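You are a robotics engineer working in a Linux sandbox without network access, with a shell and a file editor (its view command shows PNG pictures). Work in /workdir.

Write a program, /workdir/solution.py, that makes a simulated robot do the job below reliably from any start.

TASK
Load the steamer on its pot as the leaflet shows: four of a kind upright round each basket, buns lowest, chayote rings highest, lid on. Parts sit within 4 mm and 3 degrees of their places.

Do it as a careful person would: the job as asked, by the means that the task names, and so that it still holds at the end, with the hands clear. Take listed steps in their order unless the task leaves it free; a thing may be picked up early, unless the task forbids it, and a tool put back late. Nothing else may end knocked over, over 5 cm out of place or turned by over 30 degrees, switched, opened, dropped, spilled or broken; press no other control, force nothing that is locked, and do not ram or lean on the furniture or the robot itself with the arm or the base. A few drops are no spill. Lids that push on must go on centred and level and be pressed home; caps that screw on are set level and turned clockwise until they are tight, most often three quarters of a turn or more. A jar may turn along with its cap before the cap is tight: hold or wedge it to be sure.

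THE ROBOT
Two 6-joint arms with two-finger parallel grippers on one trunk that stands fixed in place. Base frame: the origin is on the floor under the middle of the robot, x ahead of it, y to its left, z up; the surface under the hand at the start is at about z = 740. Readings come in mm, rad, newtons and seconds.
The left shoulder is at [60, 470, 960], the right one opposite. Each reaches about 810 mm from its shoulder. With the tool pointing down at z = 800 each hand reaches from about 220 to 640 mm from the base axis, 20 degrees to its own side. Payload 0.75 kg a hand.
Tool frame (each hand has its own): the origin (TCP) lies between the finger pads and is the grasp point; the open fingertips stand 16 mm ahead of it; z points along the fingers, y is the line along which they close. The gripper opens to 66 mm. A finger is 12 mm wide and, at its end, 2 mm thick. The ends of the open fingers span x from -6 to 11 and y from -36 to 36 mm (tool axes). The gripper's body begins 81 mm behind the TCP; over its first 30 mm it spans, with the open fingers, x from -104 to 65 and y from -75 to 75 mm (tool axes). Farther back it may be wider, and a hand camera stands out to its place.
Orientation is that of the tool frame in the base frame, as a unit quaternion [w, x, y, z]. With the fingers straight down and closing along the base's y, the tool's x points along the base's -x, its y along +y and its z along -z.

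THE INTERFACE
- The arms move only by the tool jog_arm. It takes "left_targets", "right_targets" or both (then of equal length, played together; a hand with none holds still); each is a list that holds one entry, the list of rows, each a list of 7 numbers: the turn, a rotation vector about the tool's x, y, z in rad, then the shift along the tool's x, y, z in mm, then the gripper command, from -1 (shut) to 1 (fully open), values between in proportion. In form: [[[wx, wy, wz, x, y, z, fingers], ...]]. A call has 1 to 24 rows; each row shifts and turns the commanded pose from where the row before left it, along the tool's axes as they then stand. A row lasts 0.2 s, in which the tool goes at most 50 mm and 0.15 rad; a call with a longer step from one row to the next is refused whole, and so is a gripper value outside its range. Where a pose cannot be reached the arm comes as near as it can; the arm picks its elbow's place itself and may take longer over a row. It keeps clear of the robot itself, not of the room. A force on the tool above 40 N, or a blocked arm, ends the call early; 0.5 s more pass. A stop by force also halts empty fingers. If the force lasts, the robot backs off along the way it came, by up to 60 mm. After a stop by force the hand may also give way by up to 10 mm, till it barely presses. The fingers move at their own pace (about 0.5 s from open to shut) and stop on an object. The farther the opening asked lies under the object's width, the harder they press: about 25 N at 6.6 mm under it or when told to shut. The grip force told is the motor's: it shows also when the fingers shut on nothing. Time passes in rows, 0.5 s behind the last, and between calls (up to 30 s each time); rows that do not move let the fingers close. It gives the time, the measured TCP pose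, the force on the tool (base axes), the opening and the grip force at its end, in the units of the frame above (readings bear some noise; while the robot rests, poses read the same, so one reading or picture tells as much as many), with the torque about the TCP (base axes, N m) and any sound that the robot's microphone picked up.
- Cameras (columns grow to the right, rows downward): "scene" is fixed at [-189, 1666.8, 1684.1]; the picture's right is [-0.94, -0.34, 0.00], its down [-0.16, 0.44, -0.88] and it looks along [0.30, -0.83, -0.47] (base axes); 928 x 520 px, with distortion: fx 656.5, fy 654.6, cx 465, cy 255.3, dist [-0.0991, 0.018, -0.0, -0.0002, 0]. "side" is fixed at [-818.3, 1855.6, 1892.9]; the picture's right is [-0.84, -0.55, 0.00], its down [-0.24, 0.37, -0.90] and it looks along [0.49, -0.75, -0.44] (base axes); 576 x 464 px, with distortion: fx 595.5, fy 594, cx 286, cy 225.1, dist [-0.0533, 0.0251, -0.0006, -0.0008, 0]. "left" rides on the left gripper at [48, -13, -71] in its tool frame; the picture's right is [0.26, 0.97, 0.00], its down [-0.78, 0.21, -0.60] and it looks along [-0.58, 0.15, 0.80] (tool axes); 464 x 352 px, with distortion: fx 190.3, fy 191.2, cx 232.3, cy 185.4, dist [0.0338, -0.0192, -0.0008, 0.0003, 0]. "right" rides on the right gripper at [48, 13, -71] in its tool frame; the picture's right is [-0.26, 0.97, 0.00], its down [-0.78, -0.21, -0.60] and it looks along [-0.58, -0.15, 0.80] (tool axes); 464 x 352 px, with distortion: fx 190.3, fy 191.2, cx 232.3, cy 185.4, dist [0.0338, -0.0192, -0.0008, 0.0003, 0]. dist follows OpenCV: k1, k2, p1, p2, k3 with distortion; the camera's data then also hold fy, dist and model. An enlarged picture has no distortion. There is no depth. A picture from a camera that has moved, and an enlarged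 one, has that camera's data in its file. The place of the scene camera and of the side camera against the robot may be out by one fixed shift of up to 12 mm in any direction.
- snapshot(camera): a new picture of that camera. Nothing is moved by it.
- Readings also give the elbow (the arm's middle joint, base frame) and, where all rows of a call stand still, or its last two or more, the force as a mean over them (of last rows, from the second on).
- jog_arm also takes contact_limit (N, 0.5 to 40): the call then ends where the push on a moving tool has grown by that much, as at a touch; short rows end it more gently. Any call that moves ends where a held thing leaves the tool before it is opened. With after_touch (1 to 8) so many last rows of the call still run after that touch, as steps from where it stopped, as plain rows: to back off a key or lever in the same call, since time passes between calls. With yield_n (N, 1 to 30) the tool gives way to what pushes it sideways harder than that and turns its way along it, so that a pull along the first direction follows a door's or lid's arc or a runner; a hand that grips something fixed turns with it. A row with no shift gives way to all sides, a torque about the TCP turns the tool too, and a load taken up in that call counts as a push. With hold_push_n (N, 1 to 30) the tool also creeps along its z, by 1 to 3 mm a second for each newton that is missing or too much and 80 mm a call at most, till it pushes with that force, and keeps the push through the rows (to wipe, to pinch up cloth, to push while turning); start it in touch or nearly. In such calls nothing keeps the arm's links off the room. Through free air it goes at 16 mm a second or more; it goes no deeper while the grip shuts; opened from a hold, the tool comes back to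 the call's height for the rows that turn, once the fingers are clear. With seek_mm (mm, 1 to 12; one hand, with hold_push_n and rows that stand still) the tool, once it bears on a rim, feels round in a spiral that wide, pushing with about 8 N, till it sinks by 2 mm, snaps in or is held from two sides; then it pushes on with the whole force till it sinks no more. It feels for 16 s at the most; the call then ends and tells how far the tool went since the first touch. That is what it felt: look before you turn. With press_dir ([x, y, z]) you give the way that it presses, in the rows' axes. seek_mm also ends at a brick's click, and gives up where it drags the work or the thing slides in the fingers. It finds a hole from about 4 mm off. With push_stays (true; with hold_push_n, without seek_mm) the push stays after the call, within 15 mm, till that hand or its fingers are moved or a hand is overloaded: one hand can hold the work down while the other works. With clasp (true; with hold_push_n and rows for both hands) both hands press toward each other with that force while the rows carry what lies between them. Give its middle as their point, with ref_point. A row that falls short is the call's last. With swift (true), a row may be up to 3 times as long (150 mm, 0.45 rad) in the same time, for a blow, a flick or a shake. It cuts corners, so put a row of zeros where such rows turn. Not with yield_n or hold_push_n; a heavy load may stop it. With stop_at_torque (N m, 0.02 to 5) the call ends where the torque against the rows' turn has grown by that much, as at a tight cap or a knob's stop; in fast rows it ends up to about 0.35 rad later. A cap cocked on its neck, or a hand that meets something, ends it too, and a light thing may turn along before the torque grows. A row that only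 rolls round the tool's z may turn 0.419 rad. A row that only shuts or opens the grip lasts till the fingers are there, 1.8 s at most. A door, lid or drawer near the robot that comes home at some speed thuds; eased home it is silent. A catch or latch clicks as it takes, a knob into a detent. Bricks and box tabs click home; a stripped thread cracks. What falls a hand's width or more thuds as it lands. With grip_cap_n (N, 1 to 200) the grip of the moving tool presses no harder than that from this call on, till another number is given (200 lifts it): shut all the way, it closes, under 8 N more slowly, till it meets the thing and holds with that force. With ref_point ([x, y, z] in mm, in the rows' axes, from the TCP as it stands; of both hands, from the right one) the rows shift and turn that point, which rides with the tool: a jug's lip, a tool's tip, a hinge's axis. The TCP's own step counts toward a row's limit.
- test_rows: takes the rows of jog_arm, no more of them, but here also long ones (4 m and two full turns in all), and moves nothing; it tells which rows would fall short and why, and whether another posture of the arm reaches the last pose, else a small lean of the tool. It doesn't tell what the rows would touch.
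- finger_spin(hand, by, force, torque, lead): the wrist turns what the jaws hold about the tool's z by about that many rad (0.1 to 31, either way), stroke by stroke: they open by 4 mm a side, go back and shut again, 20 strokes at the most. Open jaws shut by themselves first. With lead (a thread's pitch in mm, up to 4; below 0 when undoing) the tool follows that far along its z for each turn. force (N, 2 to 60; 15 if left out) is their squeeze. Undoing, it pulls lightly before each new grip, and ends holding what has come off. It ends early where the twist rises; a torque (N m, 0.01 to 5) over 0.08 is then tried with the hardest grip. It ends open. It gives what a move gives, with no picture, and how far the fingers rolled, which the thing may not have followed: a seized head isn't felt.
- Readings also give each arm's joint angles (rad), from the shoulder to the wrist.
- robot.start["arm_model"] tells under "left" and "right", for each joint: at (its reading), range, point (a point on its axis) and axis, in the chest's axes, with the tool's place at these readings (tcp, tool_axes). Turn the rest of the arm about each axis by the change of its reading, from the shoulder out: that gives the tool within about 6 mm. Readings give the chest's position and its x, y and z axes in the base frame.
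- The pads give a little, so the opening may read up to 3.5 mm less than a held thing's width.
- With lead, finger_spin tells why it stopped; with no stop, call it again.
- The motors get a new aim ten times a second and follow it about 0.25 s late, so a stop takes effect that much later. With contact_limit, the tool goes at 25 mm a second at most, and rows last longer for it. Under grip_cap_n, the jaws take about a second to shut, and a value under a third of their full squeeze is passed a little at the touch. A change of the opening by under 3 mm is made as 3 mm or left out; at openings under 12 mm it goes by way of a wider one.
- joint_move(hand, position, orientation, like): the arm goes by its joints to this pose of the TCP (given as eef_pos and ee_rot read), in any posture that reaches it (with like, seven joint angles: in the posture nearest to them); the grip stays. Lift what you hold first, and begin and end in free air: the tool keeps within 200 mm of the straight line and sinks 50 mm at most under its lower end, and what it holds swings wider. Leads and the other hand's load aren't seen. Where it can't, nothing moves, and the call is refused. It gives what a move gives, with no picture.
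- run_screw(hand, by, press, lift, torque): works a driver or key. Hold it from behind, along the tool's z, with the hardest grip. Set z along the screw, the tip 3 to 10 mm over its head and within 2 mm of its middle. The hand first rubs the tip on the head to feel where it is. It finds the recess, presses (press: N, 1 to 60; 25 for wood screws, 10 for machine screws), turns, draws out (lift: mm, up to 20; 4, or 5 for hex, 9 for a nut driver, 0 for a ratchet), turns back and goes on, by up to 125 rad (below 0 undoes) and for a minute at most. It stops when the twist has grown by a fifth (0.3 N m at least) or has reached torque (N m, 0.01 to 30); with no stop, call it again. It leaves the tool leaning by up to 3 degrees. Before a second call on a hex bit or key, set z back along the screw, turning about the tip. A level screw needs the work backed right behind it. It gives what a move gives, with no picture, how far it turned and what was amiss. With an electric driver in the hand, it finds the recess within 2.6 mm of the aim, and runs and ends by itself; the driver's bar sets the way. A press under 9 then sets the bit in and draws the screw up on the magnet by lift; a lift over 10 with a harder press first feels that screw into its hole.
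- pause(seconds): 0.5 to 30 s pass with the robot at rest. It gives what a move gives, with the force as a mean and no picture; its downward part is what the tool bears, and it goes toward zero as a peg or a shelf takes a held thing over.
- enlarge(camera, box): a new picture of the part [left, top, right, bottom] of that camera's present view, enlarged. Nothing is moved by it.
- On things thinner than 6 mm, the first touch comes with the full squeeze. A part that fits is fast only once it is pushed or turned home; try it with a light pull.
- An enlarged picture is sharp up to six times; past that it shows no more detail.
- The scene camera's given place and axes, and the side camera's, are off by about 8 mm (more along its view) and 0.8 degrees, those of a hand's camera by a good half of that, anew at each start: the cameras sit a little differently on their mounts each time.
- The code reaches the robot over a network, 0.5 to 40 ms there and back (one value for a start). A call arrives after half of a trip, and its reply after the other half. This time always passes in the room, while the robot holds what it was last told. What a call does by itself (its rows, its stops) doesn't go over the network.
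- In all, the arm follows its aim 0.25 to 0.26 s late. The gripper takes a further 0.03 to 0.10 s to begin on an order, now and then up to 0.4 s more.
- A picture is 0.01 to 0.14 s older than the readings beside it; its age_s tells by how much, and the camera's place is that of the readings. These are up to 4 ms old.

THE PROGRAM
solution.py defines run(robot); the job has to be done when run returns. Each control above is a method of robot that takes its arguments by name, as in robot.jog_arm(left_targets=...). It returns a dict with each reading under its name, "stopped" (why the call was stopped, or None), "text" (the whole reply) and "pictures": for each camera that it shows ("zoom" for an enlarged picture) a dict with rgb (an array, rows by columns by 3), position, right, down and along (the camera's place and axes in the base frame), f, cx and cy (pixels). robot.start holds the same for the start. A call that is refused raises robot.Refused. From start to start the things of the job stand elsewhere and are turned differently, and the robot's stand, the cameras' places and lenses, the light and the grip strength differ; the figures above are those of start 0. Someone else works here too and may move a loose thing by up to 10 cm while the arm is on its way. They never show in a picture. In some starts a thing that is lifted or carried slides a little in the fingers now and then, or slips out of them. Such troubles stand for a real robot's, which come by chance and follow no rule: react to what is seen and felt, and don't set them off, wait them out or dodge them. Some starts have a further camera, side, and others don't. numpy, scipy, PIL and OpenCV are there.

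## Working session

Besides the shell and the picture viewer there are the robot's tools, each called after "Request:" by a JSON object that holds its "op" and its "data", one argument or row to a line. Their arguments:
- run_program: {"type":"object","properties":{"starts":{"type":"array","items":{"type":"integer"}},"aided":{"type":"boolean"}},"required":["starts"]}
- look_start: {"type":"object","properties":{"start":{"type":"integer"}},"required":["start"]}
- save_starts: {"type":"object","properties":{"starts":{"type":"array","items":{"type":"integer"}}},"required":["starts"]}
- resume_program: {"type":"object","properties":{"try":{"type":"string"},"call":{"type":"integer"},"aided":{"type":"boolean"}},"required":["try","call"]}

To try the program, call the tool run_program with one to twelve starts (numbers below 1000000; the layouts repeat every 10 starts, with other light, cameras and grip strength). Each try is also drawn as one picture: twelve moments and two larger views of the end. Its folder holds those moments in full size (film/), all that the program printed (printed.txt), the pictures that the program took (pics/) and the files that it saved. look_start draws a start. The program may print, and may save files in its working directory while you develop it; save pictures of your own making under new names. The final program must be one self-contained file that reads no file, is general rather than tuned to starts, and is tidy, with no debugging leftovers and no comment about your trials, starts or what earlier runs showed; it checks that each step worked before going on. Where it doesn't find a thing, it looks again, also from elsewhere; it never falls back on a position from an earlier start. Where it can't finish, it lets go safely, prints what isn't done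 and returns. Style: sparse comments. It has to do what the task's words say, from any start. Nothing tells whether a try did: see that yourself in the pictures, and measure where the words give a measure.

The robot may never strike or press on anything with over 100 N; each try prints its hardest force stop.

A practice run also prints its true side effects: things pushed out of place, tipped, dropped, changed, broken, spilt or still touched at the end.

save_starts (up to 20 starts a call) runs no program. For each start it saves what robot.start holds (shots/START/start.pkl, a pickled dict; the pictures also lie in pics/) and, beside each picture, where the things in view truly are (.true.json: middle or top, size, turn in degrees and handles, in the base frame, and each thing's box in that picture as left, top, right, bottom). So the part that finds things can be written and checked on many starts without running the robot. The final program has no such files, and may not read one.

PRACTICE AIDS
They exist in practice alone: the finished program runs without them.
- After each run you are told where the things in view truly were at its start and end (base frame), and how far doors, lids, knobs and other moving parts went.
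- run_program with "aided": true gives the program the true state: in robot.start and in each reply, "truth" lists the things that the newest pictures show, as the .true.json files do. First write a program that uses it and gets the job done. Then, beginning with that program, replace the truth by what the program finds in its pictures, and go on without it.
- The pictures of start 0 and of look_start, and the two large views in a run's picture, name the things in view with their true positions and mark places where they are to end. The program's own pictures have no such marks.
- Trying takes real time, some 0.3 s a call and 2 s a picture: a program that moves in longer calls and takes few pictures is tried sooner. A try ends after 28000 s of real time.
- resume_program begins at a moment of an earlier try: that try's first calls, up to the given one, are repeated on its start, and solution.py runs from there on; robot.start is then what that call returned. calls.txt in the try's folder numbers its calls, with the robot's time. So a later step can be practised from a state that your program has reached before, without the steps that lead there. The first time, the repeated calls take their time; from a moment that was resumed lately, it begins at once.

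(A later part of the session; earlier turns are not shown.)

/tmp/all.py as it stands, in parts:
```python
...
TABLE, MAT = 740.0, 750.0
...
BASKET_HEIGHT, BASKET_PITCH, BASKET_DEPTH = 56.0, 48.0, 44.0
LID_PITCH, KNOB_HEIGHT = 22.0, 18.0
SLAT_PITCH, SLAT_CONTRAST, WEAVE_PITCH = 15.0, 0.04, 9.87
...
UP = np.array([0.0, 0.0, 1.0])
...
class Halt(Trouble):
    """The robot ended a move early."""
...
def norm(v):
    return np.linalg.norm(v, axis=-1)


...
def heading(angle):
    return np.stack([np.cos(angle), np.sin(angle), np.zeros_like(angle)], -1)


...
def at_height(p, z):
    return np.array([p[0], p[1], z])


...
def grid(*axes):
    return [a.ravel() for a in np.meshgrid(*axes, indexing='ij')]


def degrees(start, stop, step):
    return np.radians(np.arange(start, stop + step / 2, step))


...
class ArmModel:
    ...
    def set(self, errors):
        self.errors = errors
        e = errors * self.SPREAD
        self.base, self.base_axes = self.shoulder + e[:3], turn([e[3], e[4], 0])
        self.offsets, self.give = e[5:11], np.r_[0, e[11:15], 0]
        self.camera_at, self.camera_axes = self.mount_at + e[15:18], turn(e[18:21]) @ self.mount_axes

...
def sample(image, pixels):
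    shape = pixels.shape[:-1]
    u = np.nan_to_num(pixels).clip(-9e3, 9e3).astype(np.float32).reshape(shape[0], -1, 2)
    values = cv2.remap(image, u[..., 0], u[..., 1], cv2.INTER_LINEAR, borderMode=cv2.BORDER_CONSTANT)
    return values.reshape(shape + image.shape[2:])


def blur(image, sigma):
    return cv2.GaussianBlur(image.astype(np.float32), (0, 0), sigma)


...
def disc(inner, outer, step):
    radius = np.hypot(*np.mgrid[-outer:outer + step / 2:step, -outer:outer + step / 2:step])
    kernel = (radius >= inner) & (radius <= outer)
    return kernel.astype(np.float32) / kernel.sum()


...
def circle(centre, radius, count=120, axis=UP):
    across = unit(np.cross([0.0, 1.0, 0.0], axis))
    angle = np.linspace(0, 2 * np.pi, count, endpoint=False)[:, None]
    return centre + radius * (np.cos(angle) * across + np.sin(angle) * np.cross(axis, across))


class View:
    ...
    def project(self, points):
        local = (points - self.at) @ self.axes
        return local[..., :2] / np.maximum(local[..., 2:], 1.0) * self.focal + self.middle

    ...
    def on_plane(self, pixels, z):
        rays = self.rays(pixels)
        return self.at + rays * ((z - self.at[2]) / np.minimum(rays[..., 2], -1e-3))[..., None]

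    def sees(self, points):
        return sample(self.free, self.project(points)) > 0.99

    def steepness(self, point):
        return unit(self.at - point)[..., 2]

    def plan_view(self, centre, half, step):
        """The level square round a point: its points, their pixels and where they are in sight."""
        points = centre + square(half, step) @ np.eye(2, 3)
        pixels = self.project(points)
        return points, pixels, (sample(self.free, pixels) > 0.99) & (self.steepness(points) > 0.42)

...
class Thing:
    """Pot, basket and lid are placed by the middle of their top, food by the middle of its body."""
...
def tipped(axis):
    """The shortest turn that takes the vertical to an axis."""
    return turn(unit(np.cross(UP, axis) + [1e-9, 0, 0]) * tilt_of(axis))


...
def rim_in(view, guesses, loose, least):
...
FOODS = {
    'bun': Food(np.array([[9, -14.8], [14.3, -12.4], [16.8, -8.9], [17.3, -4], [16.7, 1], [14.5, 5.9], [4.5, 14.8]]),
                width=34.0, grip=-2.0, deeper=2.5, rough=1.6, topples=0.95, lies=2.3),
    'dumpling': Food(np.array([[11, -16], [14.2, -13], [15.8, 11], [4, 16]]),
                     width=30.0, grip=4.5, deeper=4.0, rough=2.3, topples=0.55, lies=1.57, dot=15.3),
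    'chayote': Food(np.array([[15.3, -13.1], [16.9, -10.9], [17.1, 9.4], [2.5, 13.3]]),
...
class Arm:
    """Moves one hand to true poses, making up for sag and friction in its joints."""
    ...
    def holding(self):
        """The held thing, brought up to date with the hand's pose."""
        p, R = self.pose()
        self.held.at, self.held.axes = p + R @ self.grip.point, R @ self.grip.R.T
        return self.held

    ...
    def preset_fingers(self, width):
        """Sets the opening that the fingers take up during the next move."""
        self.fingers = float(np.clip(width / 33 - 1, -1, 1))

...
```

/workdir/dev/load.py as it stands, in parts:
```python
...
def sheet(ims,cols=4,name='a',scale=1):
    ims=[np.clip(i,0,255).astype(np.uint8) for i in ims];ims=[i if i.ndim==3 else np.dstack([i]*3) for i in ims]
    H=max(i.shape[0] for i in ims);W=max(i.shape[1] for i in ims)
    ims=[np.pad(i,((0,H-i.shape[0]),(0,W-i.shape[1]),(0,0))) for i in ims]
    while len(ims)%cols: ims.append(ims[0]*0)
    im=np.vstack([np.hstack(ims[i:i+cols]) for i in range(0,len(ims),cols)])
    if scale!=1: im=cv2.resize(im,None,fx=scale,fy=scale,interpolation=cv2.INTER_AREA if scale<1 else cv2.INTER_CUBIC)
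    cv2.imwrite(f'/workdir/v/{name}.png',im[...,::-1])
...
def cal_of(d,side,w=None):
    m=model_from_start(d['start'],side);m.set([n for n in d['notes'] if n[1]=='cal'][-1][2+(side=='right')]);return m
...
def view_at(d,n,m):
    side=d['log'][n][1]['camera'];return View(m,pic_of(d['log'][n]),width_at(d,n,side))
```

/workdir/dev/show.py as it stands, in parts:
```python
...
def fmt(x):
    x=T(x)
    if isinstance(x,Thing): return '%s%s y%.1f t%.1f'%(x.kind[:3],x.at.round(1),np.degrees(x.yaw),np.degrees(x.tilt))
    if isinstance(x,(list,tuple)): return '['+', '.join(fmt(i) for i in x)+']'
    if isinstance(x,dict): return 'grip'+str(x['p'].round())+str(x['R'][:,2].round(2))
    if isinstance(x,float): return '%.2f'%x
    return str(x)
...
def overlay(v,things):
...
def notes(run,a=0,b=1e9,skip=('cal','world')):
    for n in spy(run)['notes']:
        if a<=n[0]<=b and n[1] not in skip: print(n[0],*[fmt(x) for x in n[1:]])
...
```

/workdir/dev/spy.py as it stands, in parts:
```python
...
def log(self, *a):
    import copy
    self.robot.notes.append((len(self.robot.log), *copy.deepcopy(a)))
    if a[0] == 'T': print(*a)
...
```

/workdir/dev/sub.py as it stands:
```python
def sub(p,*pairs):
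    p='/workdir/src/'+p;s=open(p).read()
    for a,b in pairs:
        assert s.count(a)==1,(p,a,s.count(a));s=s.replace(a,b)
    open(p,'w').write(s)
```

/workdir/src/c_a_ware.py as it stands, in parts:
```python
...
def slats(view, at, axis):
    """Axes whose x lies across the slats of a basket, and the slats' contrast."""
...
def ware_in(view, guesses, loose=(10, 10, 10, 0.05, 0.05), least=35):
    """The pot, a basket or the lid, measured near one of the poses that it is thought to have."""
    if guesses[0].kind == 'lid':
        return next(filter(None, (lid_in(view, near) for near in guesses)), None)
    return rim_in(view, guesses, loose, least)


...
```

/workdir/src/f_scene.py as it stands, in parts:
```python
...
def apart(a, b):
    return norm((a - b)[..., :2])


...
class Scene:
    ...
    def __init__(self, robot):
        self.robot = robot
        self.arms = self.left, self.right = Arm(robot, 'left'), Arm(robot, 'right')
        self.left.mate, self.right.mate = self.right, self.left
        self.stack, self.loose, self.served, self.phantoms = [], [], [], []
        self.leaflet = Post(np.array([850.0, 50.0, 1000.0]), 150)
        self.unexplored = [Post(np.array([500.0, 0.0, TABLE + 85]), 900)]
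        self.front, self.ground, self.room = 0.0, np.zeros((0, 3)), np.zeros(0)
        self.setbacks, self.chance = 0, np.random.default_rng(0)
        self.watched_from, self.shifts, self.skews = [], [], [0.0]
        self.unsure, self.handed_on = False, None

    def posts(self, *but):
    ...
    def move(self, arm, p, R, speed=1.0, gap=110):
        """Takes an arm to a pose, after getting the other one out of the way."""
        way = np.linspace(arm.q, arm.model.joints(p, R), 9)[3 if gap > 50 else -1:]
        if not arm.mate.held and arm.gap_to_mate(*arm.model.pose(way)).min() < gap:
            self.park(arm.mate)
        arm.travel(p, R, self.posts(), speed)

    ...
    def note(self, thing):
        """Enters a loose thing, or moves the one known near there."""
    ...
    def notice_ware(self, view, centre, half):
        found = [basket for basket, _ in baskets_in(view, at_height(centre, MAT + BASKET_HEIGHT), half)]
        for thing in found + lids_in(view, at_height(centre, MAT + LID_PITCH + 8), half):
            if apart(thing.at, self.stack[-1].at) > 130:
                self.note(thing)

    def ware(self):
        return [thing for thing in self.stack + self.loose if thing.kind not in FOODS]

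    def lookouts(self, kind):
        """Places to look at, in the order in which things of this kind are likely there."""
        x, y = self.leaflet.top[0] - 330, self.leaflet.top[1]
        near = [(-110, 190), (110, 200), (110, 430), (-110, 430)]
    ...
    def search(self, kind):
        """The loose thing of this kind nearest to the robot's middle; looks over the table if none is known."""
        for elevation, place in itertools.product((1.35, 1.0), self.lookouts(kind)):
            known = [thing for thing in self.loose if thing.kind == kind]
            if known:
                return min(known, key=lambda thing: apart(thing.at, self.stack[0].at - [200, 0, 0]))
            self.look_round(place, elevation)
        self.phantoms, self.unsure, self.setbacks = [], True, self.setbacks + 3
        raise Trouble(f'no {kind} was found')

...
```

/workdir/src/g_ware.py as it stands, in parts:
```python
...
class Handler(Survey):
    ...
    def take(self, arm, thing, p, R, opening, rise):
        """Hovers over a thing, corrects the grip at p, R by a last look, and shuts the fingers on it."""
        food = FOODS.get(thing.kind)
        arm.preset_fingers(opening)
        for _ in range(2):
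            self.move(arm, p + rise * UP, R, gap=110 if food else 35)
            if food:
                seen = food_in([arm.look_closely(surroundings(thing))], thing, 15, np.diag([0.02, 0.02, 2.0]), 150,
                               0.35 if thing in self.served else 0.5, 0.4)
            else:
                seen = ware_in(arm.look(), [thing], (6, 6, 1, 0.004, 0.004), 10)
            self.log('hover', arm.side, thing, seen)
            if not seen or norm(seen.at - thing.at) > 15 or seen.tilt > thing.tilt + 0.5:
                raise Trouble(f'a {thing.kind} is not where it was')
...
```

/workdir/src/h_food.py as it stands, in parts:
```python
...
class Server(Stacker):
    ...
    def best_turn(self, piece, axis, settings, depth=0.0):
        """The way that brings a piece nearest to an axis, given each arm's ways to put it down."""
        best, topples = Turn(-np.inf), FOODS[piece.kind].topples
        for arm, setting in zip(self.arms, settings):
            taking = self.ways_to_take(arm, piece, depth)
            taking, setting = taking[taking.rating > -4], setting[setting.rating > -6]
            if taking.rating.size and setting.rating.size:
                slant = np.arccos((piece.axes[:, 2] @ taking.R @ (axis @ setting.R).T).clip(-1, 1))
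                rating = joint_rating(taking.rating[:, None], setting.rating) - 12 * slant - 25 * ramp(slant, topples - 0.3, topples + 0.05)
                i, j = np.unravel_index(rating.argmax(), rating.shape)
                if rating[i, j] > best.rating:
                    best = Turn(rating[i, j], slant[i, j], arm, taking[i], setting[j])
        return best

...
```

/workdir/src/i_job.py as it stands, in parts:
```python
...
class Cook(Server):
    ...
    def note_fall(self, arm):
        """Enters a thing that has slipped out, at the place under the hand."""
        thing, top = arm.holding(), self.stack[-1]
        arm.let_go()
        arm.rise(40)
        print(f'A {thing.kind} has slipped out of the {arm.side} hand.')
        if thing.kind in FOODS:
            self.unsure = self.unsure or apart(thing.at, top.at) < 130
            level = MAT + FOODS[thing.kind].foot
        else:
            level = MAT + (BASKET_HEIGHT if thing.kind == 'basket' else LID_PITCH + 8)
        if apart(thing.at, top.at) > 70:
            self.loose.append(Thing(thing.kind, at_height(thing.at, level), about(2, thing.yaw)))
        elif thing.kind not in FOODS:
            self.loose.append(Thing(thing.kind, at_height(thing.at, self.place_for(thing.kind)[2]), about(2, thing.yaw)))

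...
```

```bash
cd /workdir && sed -n '1,/^def fit_rim/p' src/b_view.py; cat src/d_calib.py | head -20
```

```text
# ---------------------------------------------------------------- pictures

def sample(image, pixels):
    shape = pixels.shape[:-1]
    u = np.nan_to_num(pixels).clip(-9e3, 9e3).astype(np.float32).reshape(shape[0], -1, 2)
    values = cv2.remap(image, u[..., 0], u[..., 1], cv2.INTER_LINEAR, borderMode=cv2.BORDER_CONSTANT)
    return values.reshape(shape + image.shape[2:])


def blur(image, sigma):
    return cv2.GaussianBlur(image.astype(np.float32), (0, 0), sigma)


def blur_within(image, mask, sigma):
    return blur(image * mask, sigma) / (blur(mask, sigma) + 1e-6)


def disc(inner, outer, step):
    radius = np.hypot(*np.mgrid[-outer:outer + step / 2:step, -outer:outer + step / 2:step])
    kernel = (radius >= inner) & (radius <= outer)
    return kernel.astype(np.float32) / kernel.sum()


def square(half, step):
    return np.stack(np.meshgrid(*[np.arange(-half, half + step / 2, step)] * 2, indexing='ij'), -1)


def circle(centre, radius, count=120, axis=UP):
    across = unit(np.cross([0.0, 1.0, 0.0], axis))
    angle = np.linspace(0, 2 * np.pi, count, endpoint=False)[:, None]
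    return centre + radius * (np.cos(angle) * across + np.sin(angle) * np.cross(axis, across))


class View:
    """An undistorted picture of a hand camera, placed by the arm's model."""

    def __init__(self, model, picture, width):
        self.model, self.width = model, width
        self.q = model.joints_of_picture(picture)
        self.focal = np.array([picture['f'], picture.get('fy', picture['f'])])
        self.middle = np.array([picture['cx'], picture['cy']])
        self.zoom = picture['f'] / model.lens[0]
        K = np.array([[self.focal[0], 0, self.middle[0]], [0, self.focal[1], self.middle[1]], [0, 0, 1]])
        self.size = picture['rgb'].shape[1::-1]
        maps = cv2.initUndistortRectifyMap(K, np.array(picture.get('dist', np.zeros(5))), None, K, self.size, cv2.CV_32FC1)
        self.rgb = cv2.remap(picture['rgb'], *maps, cv2.INTER_CUBIC, borderMode=cv2.BORDER_REPLICATE) * model.white
        self.inside = (maps[0] > 1) & (maps[0] < self.size[0] - 2) & (maps[1] > 1) & (maps[1] < self.size[1] - 2)
        red, green, blue = cv2.split(np.log(blur(self.rgb, 0.7) + 4))
        self.redness, self.yellowness, self.light = red - green, green - blue, np.log(self.rgb.max(2) + 10)
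        self.place()

    def place(self, margin=2.0):
        self.at, self.axes = self.model.camera(self.q)
        self.tcp, self.tool = self.model.pose(self.q)
        self.free = self.inside.astype(np.float32)
        s = np.array([-margin, 20, 40, 55, 72])
        for side in (-1, 1):
            points = [np.c_[x, side * y, 16 - s] for x in (9.3 + 0.316 * s + margin, -0.3 - 0.42 * s - margin)
                      for y in (self.width / 2 - margin + 0 * s, self.width / 2 + 2 + margin + np.minimum(0.47 * s, 29))]
            self.hide(self.tcp + np.concatenate(points) @ self.tool.T)

    def hide(self, points):
        """Takes the hull of some points out of the usable part of the picture."""
        cv2.fillConvexPoly(self.free, cv2.convexHull(self.project(points).clip(-3e3, 3e3).round().astype(np.int32)), 0)

    def project(self, points):
        local = (points - self.at) @ self.axes
        return local[..., :2] / np.maximum(local[..., 2:], 1.0) * self.focal + self.middle

    def local_rays(self, pixels):
        flat = (np.asarray(pixels) - self.middle) / self.focal
        return np.concatenate([flat, np.ones_like(flat[..., :1])], -1)

    def rays(self, pixels):
        return self.local_rays(pixels) @ self.axes.T

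    def on_plane(self, pixels, z):
        rays = self.rays(pixels)
        return self.at + rays * ((z - self.at[2]) / np.minimum(rays[..., 2], -1e-3))[..., None]

    def sees(self, points):
        return sample(self.free, self.project(points)) > 0.99

    def steepness(self, point):
        return unit(self.at - point)[..., 2]

    def plan_view(self, centre, half, step):
        """The level square round a point: its points, their pixels and where they are in sight."""
        points = centre + square(half, step) @ np.eye(2, 3)
        pixels = self.project(points)
        return points, pixels, (sample(self.free, pixels) > 0.99) & (self.steepness(points) > 0.42)

    def bamboo(self):
        return (self.redness > 0) & (self.redness < 0.4) & (self.yellowness > 0.13 + 0.8 * self.redness)

    def wood(self):
        return (self.redness > 0.07) & (self.yellowness > 0.06) & ~self.bamboo()

    def balance_white(self):
        """Takes the camera's colour cast from the fingers, which are grey."""
        self.place(-1.5)
        colours = self.rgb[self.inside & (self.free == 0) & (self.light > 3.5) & (self.light < 4.8)] + 4
        self.model.white = np.median(colours[:, 1:2] / colours, 0).astype(np.float32)


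# ---------------------------------------------------------------- rims

@dataclass
class Sighting:
    """Rays from a camera to a circle, or to a point if the radius is zero."""
    view: View
    centre: np.ndarray
    axis: np.ndarray
    radius: float
    rays: np.ndarray
    weights: np.ndarray
    share: float


def rim_edges(view, centre, axis, band, reach):
    """Rays to the middle of a rim's top face, sought within reach pixels of where it should be."""
    points = [circle(centre, radius, axis=axis) for radius in band]
    outer, inner = (view.project(p) for p in points)
    along = np.roll(outer, -1, 0) - np.roll(outer, 1, 0)
    normals = unit(along[:, ::-1] * [1, -1] + 1e-9)
    normals *= np.sign(((outer - inner) * normals).sum(1))[:, None] * view.zoom
    seen = view.sees(points[0]) & view.sees(points[1])
    if seen.sum() < 12:
        return None
    outer, inner, normals, points = outer[seen], inner[seen], normals[seen], [p[seen] for p in points]
    steps = np.arange(-reach - 2, reach + 2.01, 0.25)
    slopes = [4 * gaussian_filter1d(sample(view.rgb, edge[:, None] + steps[:, None] * normals[:, None]), 2.5, axis=1, order=1)
              for edge in (outer, inner)]
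    strengths = [norm(slope) / 1.7 for slope in slopes]
    # A lit inner wall can be as bright as the rim; the outer edge then counts alone where it is an outline.
    alone = 0.15 * (band == BASKET_BAND) * (((points[0] - centre) * (view.at - points[0])).sum(1) < 0)
    if band == BASKET_BAND:
        strengths[1] = np.maximum(slopes[1][..., :2].mean(2), 0)
    both = strengths[0] * np.maximum(strengths[1], alone[:, None] * strengths[0]) * (np.abs(steps) <= reach)
    near = np.abs(np.arange(len(steps)) - both.argmax(1)[:, None]) <= 6
    rows, shifts, heights = np.arange(len(outer)), [], []
    for strength in strengths:
        k = np.where(near, strength, -1).argmax(1).clip(1, len(steps) - 2)
        a, b, c = strength[rows, k - 1], strength[rows, k], strength[rows, k + 1]
        shifts.append(steps[k] + 0.125 * np.clip((a - c) / (a - 2 * b + c - 1e-9), -4, 4))
        heights.append(b)
    bleed = np.average(shifts[0] - shifts[1], weights=np.min(heights, 0).clip(0.01, 6) ** 2) / 2
    shift = np.where(heights[1] < np.minimum(alone * heights[0], 3), shifts[0] - bleed, np.mean(shifts, 0))
    heights[1] = np.maximum(heights[1], alone * heights[0])
    middle = view.project((points[0] + points[1]) / 2) + shift[:, None] * normals
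    per_mm = ((outer - inner) * normals).sum(1) / (band[0] - band[1]) / view.zoom ** 2
    contrast = np.sqrt(heights[0] * heights[1])
    good = (contrast > 2.5) & (np.min(heights, 0) > 0.8)
    return view.local_rays(middle[good]), (np.minimum(per_mm, 2.0) * np.minimum(contrast / 8, 1))[good], seen.sum()


def rim_misses(at, rays, centre, axis, radius):
    reach = (centre - at) @ axis / (rays @ axis)
    return norm(at + rays * reach[:, None] - centre) - radius


def tilted(x):
    return np.array([x[0], x[1], np.sqrt(1 - min(x[0] ** 2 + x[1] ** 2, 0.9))])


def fit_rim(views, centre, band, loose=(10, 10, 10, 0.05, 0.05), reaches=(7, 4, 2, 1.5), axis=UP):


# ---------------------------------------------------------------- calibration

@dataclass(eq=False)
class Mark:
    """A thing that stands still and is seen in several views."""
    kind: str
    at: np.ndarray
    loose: tuple
    sightings: list = field(default_factory=list)


def enter_sighting(marks, kind, sighting, loose, gate):
    known = [mark for mark in marks if mark.kind == kind and norm(mark.at - sighting.centre) < gate]
    if not known:
        marks.append(Mark(kind, sighting.centre, loose))
    min(known or marks[-1:], key=lambda mark: norm(mark.at - sighting.centre)).sightings.append(sighting)
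```

```bash
cd /workdir && cat > /tmp/n1.py <<'EOF'
exec(open('/workdir/dev/ev.py').read().split("if __name__=='__main__':\n  for run")[0])
def leaning_in(view, kind, centre, half):
    """A basket or the lid that lies in a level square with one edge propped up, if one is seen."""
    depth = BASKET_HEIGHT if kind == 'basket' else LID_PITCH + 8
    centre = at_height(centre, MAT + depth + 20)
    points, pixels, seen = view.plan_view(centre, half + 100, 2.0)
    bamboo, green = sample(blur(view.bamboo(), 1), pixels) * seen, np.log(sample(view.rgb[..., 1], pixels) + 20)
    ridge = np.clip(blur(green, 0.8) - blur(green, 3), -0.04, 0.08) / 0.08 * bamboo
    ridge = blur(cv2.dilate(ridge.astype(np.float32), np.ones((2, 2))), 0.7)
    places = points[::2, ::2][((cv2.filter2D(bamboo, -1, disc(0, 50, 2)) > 0.6) & (norm(points - centre) < half))[::2, ::2]]
    guesses = []
    for tilt, way in zip(*grid(degrees(8, 56, 8), degrees(0, 345, 15))) if len(places) else []:
        axis = np.sin(tilt) * heading(way) + np.cos(tilt) * UP
        top = at_height(places[0], (TABLE + MAT) / 2 + 74 * np.sin(tilt) + depth * axis[2])
        tops = view.at + (places - view.at) * (top - view.at)[2] / (centre - view.at)[2]
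        rays = tops[:, None] + circle(-view.at, 72, 36, axis)
        cells = ((view.at + rays * (centre - view.at)[2] / rays[..., 2:] - points[0, 0]) / 2)[..., 1::-1]
        scores = sample(ridge, cells).mean(1)
        guesses.append((scores.max(), Thing(kind, tops[scores.argmax()], tipped(axis))))
    guesses.sort(key=lambda pair: -pair[0])
    return guesses
if __name__=='__main__':
    run='024_start138';d=spy(run);M={s:cal_of(d,s) for s in('left','right')};ims=[]
    for n in [i for i in range(290,750) if d['log'][i][0]=='snapshot']:
        v=view_at(d,n,M[d['log'][n][1]['camera']]);c=np.array([536,165,830.])
        if v.sees(circle(c,70)).mean()<.6 or v.steepness(c)<.6 or 305<n<560: continue
        t0=time.time();g=leaning_in(v,'basket',c+[20,20,0],100)
        fits=[rim_in(v,[t],(10,10,5,.12,.12),35) for _,t in g[:6]]
        print(n,'%.1fs'%(time.time()-t0),'%.2f'%v.steepness(c),[round(float(a),2) for a,_ in g[:6]],fmt(g[0][1]) if g else '','|',*[fmt(f)[3:] if f else '-' for f in fits[:3]])
        ims.append(overlay(v,[g[0][1] if g else None,fits[0] if fits else None]))
    sheet(ims[:12],4,'a',.7)
EOF
python3 /tmp/n1.py
```

```text
293 0.5s 0.91 [0.56, 0.51, 0.51, 0.49, 0.48, 0.48] bas[545.5 175.2 831.7] y-3.9 t32.0 | [542.6 177.6 832.3] y41.2 t31.6 - -
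296 0.7s 0.97 [0.67, 0.6, 0.59, 0.57, 0.56, 0.56] bas[546.3 177.1 831.7] y-3.9 t32.0 | [542.6 177.5 832.2] y41.6 t31.6 [542.  175.9 833.6] y42.4 t30.4 -
299 0.7s 0.98 [0.75, 0.66, 0.63, 0.59, 0.58, 0.57] bas[543.2 175.6 831.7] y-3.9 t32.0 | [542.6 177.7 832.1] y41.5 t31.4 [542.6 177.7 832.1] y41.5 t31.4 [542.6 177.7 832.1] y41.5 t31.4
564 0.7s 0.95 [0.74, 0.66, 0.65, 0.6, 0.6, 0.58] bas[545.7 176.6 831.7] y-3.9 t32.0 | [542.9 177.4 831.9] y41.7 t31.3 - [542.9 177.4 831.9] y41.7 t31.3
567 0.7s 0.96 [0.77, 0.76, 0.75, 0.74, 0.74, 0.72] bas[540.7 181.9 831.7] y-2.2 t32.0 | [543.  177.7 832. ] y41.4 t31.3 [543.  177.7 832. ] y41.4 t31.3 [535.2 177.9 825.6] y42.3 t26.6
597 0.5s 0.70 [0.7, 0.62, 0.61, 0.61, 0.6, 0.59] bas[545.2 182.7 837.7] y-15.9 t56.0 | - - -
599 0.4s 0.66 [0.44, 0.43, 0.43, 0.42, 0.39, 0.39] bas[573.3 185.5 837.7] y-15.8 t56.0 | - - [542.8 177.1 831.8] y41.6 t31.4
602 0.5s 0.97 [0.72, 0.7, 0.69, 0.69, 0.69, 0.68] bas[543.9 173.  826.3] y-2.2 t24.0 | [543.  177.4 832. ] y41.7 t31.1 [543.  177.5 832. ] y41.6 t31.1 -
606 0.6s 0.94 [0.7, 0.58, 0.57, 0.55, 0.54, 0.54] bas[544.2 178.6 831.7] y-3.9 t32.0 | [542.8 177.4 832.1] y41.3 t31.1 - [542.8 177.4 832.1] y41.3 t31.1
608 0.7s 0.84 [0.64, 0.51, 0.5, 0.5, 0.46, 0.46] bas[544.2 177.6 831.7] y-3.9 t32.0 | [543.3 177.  831.9] y42.0 t31.3 [534.  172.8 840. ] y43.3 t27.4 -
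623 0.5s 0.98 [0.57, 0.57, 0.55, 0.54, 0.52, 0.5] bas[545.  155.2 837.7] y-0.0 t56.0 | - [537.4 154.3 829.4] y26.7 t48.2 [542.6 177.8 832. ] y41.4 t31.2
626 0.6s 0.93 [0.88, 0.87, 0.85, 0.85, 0.84, 0.84] bas[532.  173.1 826.3] y2.6 t24.0 | - [529.5 170.5 834. ] y50.8 t21.3 [543.  177.4 831.8] y41.7 t31.0
629 0.5s 0.95 [0.77, 0.64, 0.59, 0.58, 0.56, 0.53] bas[543.3 178.8 831.7] y-3.9 t32.0 | [543.  177.4 831.9] y41.5 t31.1 - [543.  177.5 831.9] y41.5 t31.1
635 0.7s 0.92 [0.85, 0.85, 0.84, 0.83, 0.83, 0.82] bas[540.2 179.  831.7] y-2.2 t32.0 | [542.9 177.  832. ] y41.6 t30.9 [542.9 177.  832. ] y41.6 t30.9 [542.9 177.  832. ] y41.6 t30.9
663 0.3s 0.65 [0.66, 0.59, 0.58, 0.54, 0.53, 0.52] bas[504.6 195.4 837.7] y15.9 t56.0 | - - -
675 0.6s 0.97 [0.58, 0.56, 0.56, 0.52, 0.51, 0.51] bas[545.1 155.3 837.5] y-0.0 t48.0 | [537.6 154.2 829.2] y27.0 t47.4 [542.8 177.7 832.4] y41.3 t31.2 -
694 0.7s 0.94 [0.82, 0.76, 0.76, 0.76, 0.74, 0.74] bas[543.1 178.6 831.7] y-3.9 t32.0 | [543.1 177.3 832. ] y41.8 t31.0 [543.  177.3 832. ] y41.8 t31.0 [543.  177.3 832. ] y41.8 t31.0
707 0.5s 0.92 [0.54, 0.5, 0.47, 0.45, 0.45, 0.44] bas[545.2 178.6 831.7] y-3.9 t32.0 | [542.8 177.8 832.3] y41.2 t31.2 - -
723 0.3s 0.62 [0.42, 0.41, 0.39, 0.39, 0.39, 0.39] bas[544.  227.1 837.5] y-0.0 t48.0 | - - -
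```

```bash
cd /workdir && cat > /tmp/e6.py <<'EOF'
exec(open('dev/sub.py').read())
open('src/c_a_ware.py','a').write('''

def leaning_in(view, kind, centre, half, others):
    """A basket or the lid that lies in a level square with one edge propped up, away from the other places."""
    depth = BASKET_HEIGHT if kind == 'basket' else LID_PITCH + 8
    centre = at_height(centre, MAT + depth + 20)
    points, pixels, seen = view.plan_view(centre, half + 100, 2.0)
    bamboo, green = sample(blur(view.bamboo(), 1), pixels) * seen, np.log(sample(view.rgb[..., 1], pixels) + 20)
    ridge = np.clip(blur(green, 0.8) - blur(green, 3), -0.04, 0.08) / 0.08 * bamboo
    ridge = blur(cv2.dilate(np.float32(ridge), np.ones((2, 2))), 0.7)
    likely = (cv2.filter2D(bamboo, -1, disc(0, 50, 2)) > 0.6) & (norm(points - centre) < half)
    for other in others:
        likely &= norm(points - view.on_plane(view.project(other), centre[2])) > 60
    places, guesses = points[::2, ::2][likely[::2, ::2]], []
    for tilt, way in zip(*grid(degrees(8, 48, 8), degrees(0, 345, 15))) if len(places) else []:
        axis = np.sin(tilt) * heading(way) + np.cos(tilt) * UP
        height = (TABLE + MAT) / 2 + 74 * np.sin(tilt) + depth * axis[2]
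        tops = view.at + (places - view.at) * (height - view.at[2]) / (centre - view.at)[2]
        rays = tops[:, None] + circle(-view.at, 72, 36, axis)
        cells = (view.at + rays * (centre - view.at)[2] / rays[..., 2:] - points[0, 0]) / 2
        scores = sample(ridge, cells[..., 1::-1]).mean(1)
        guesses.append((scores.max(), Thing(kind, tops[scores.argmax()], tipped(axis))))
    guesses = [guess for _, guess in sorted(guesses, key=lambda pair: -pair[0])[:8]]
    seen = guesses and ware_in(view, guesses, (10, 10, 5, 0.12, 0.12))
    if seen and (kind == 'lid' or slats(view, seen.at, seen.axes[:, 2])[1] > SLAT_CONTRAST):
        return seen
''')
sub('f_scene.py',
('''                self.note(thing)

    def ware(self):''','''                self.note(thing)
        for kind in self.fallen:
            thing = leaning_in(view, kind, centre, half, [other.at for other in self.ware() if other.tilt < 0.1 and other.kind != kind] + [self.stack[-1].at])
            self.log('leaning', thing)
            if thing and thing.tilt > 0.1:
                self.note(thing)

    def ware(self):'''),
("        self.unsure, self.handed_on = False, None\n","        self.unsure, self.handed_on, self.fallen = False, None, set()\n"),
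("return min(known, key=lambda thing: apart(thing.at, self.stack[0].at - [200, 0, 0]))",
 "return min(known, key=lambda thing: apart(thing.at, self.stack[0].at - [200, 0, 0]) - 999 * (kind not in FOODS and thing.tilt > 0.1))"))
sub('i_job.py',("""            level = MAT + (BASKET_HEIGHT if thing.kind == 'basket' else LID_PITCH + 8)
""","""            level = MAT + (BASKET_HEIGHT if thing.kind == 'basket' else LID_PITCH + 8)
            self.fallen.add(thing.kind)
"""))
sub('g_ware.py',("self.move(arm, p + rise * UP, R, gap=110 if food else 35)","self.move(arm, p + rise * (UP if food else thing.axes[:, 2]), R, gap=110 if food else 35)"))
sub('h_food.py',("taking, setting = taking[taking.rating > -4], setting[setting.rating > -6]","taking, setting = taking[taking.rating > -4 - 4 * self.setbacks], setting[setting.rating > -6]"))
EOF
python3 /tmp/e6.py; cat > dev/chaos.py <<'EOF'


_rng = None
_jog = Arm.jog
HAZARD = {'basket': 0.018, 'lid': 0.035}
def jog(self, aims, **options):
    global _rng
    _rng = _rng or np.random.default_rng(int(abs(sum(self.robot.start['left_eef_pos'])) * 10 + self.robot.start['pictures']['left']['rgb'].sum()) % 100000)
    h = HAZARD.get(self.held.kind, 0) if self.held and len(aims) > 5 else 0
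    hits = np.flatnonzero(_rng.random(len(aims)) < h)
    if not len(hits): return _jog(self, aims, **options)
    i = max(hits[0], 1)
    _jog(self, aims[:i])
    self.robot.notes.append((len(self.robot.log), 'chaos', self.held.kind, self.holding().at.copy()))
    w = self.width
    self.preset_fingers(w + 25); _jog(self, [aims[min(i, len(aims) - 1)]] * 4)
    self.preset_fingers(0); _jog(self, [self.aim] * 2)
    self.aim = None
    raise Halt('chaos')
Arm.jog = jog
EOF
cat > dev/nofood.py <<'EOF'


Cook.fill = lambda self, kind: None
EOF
sh dev/build.sh spy chaos nofood
```

```text
2464 solution.py
```

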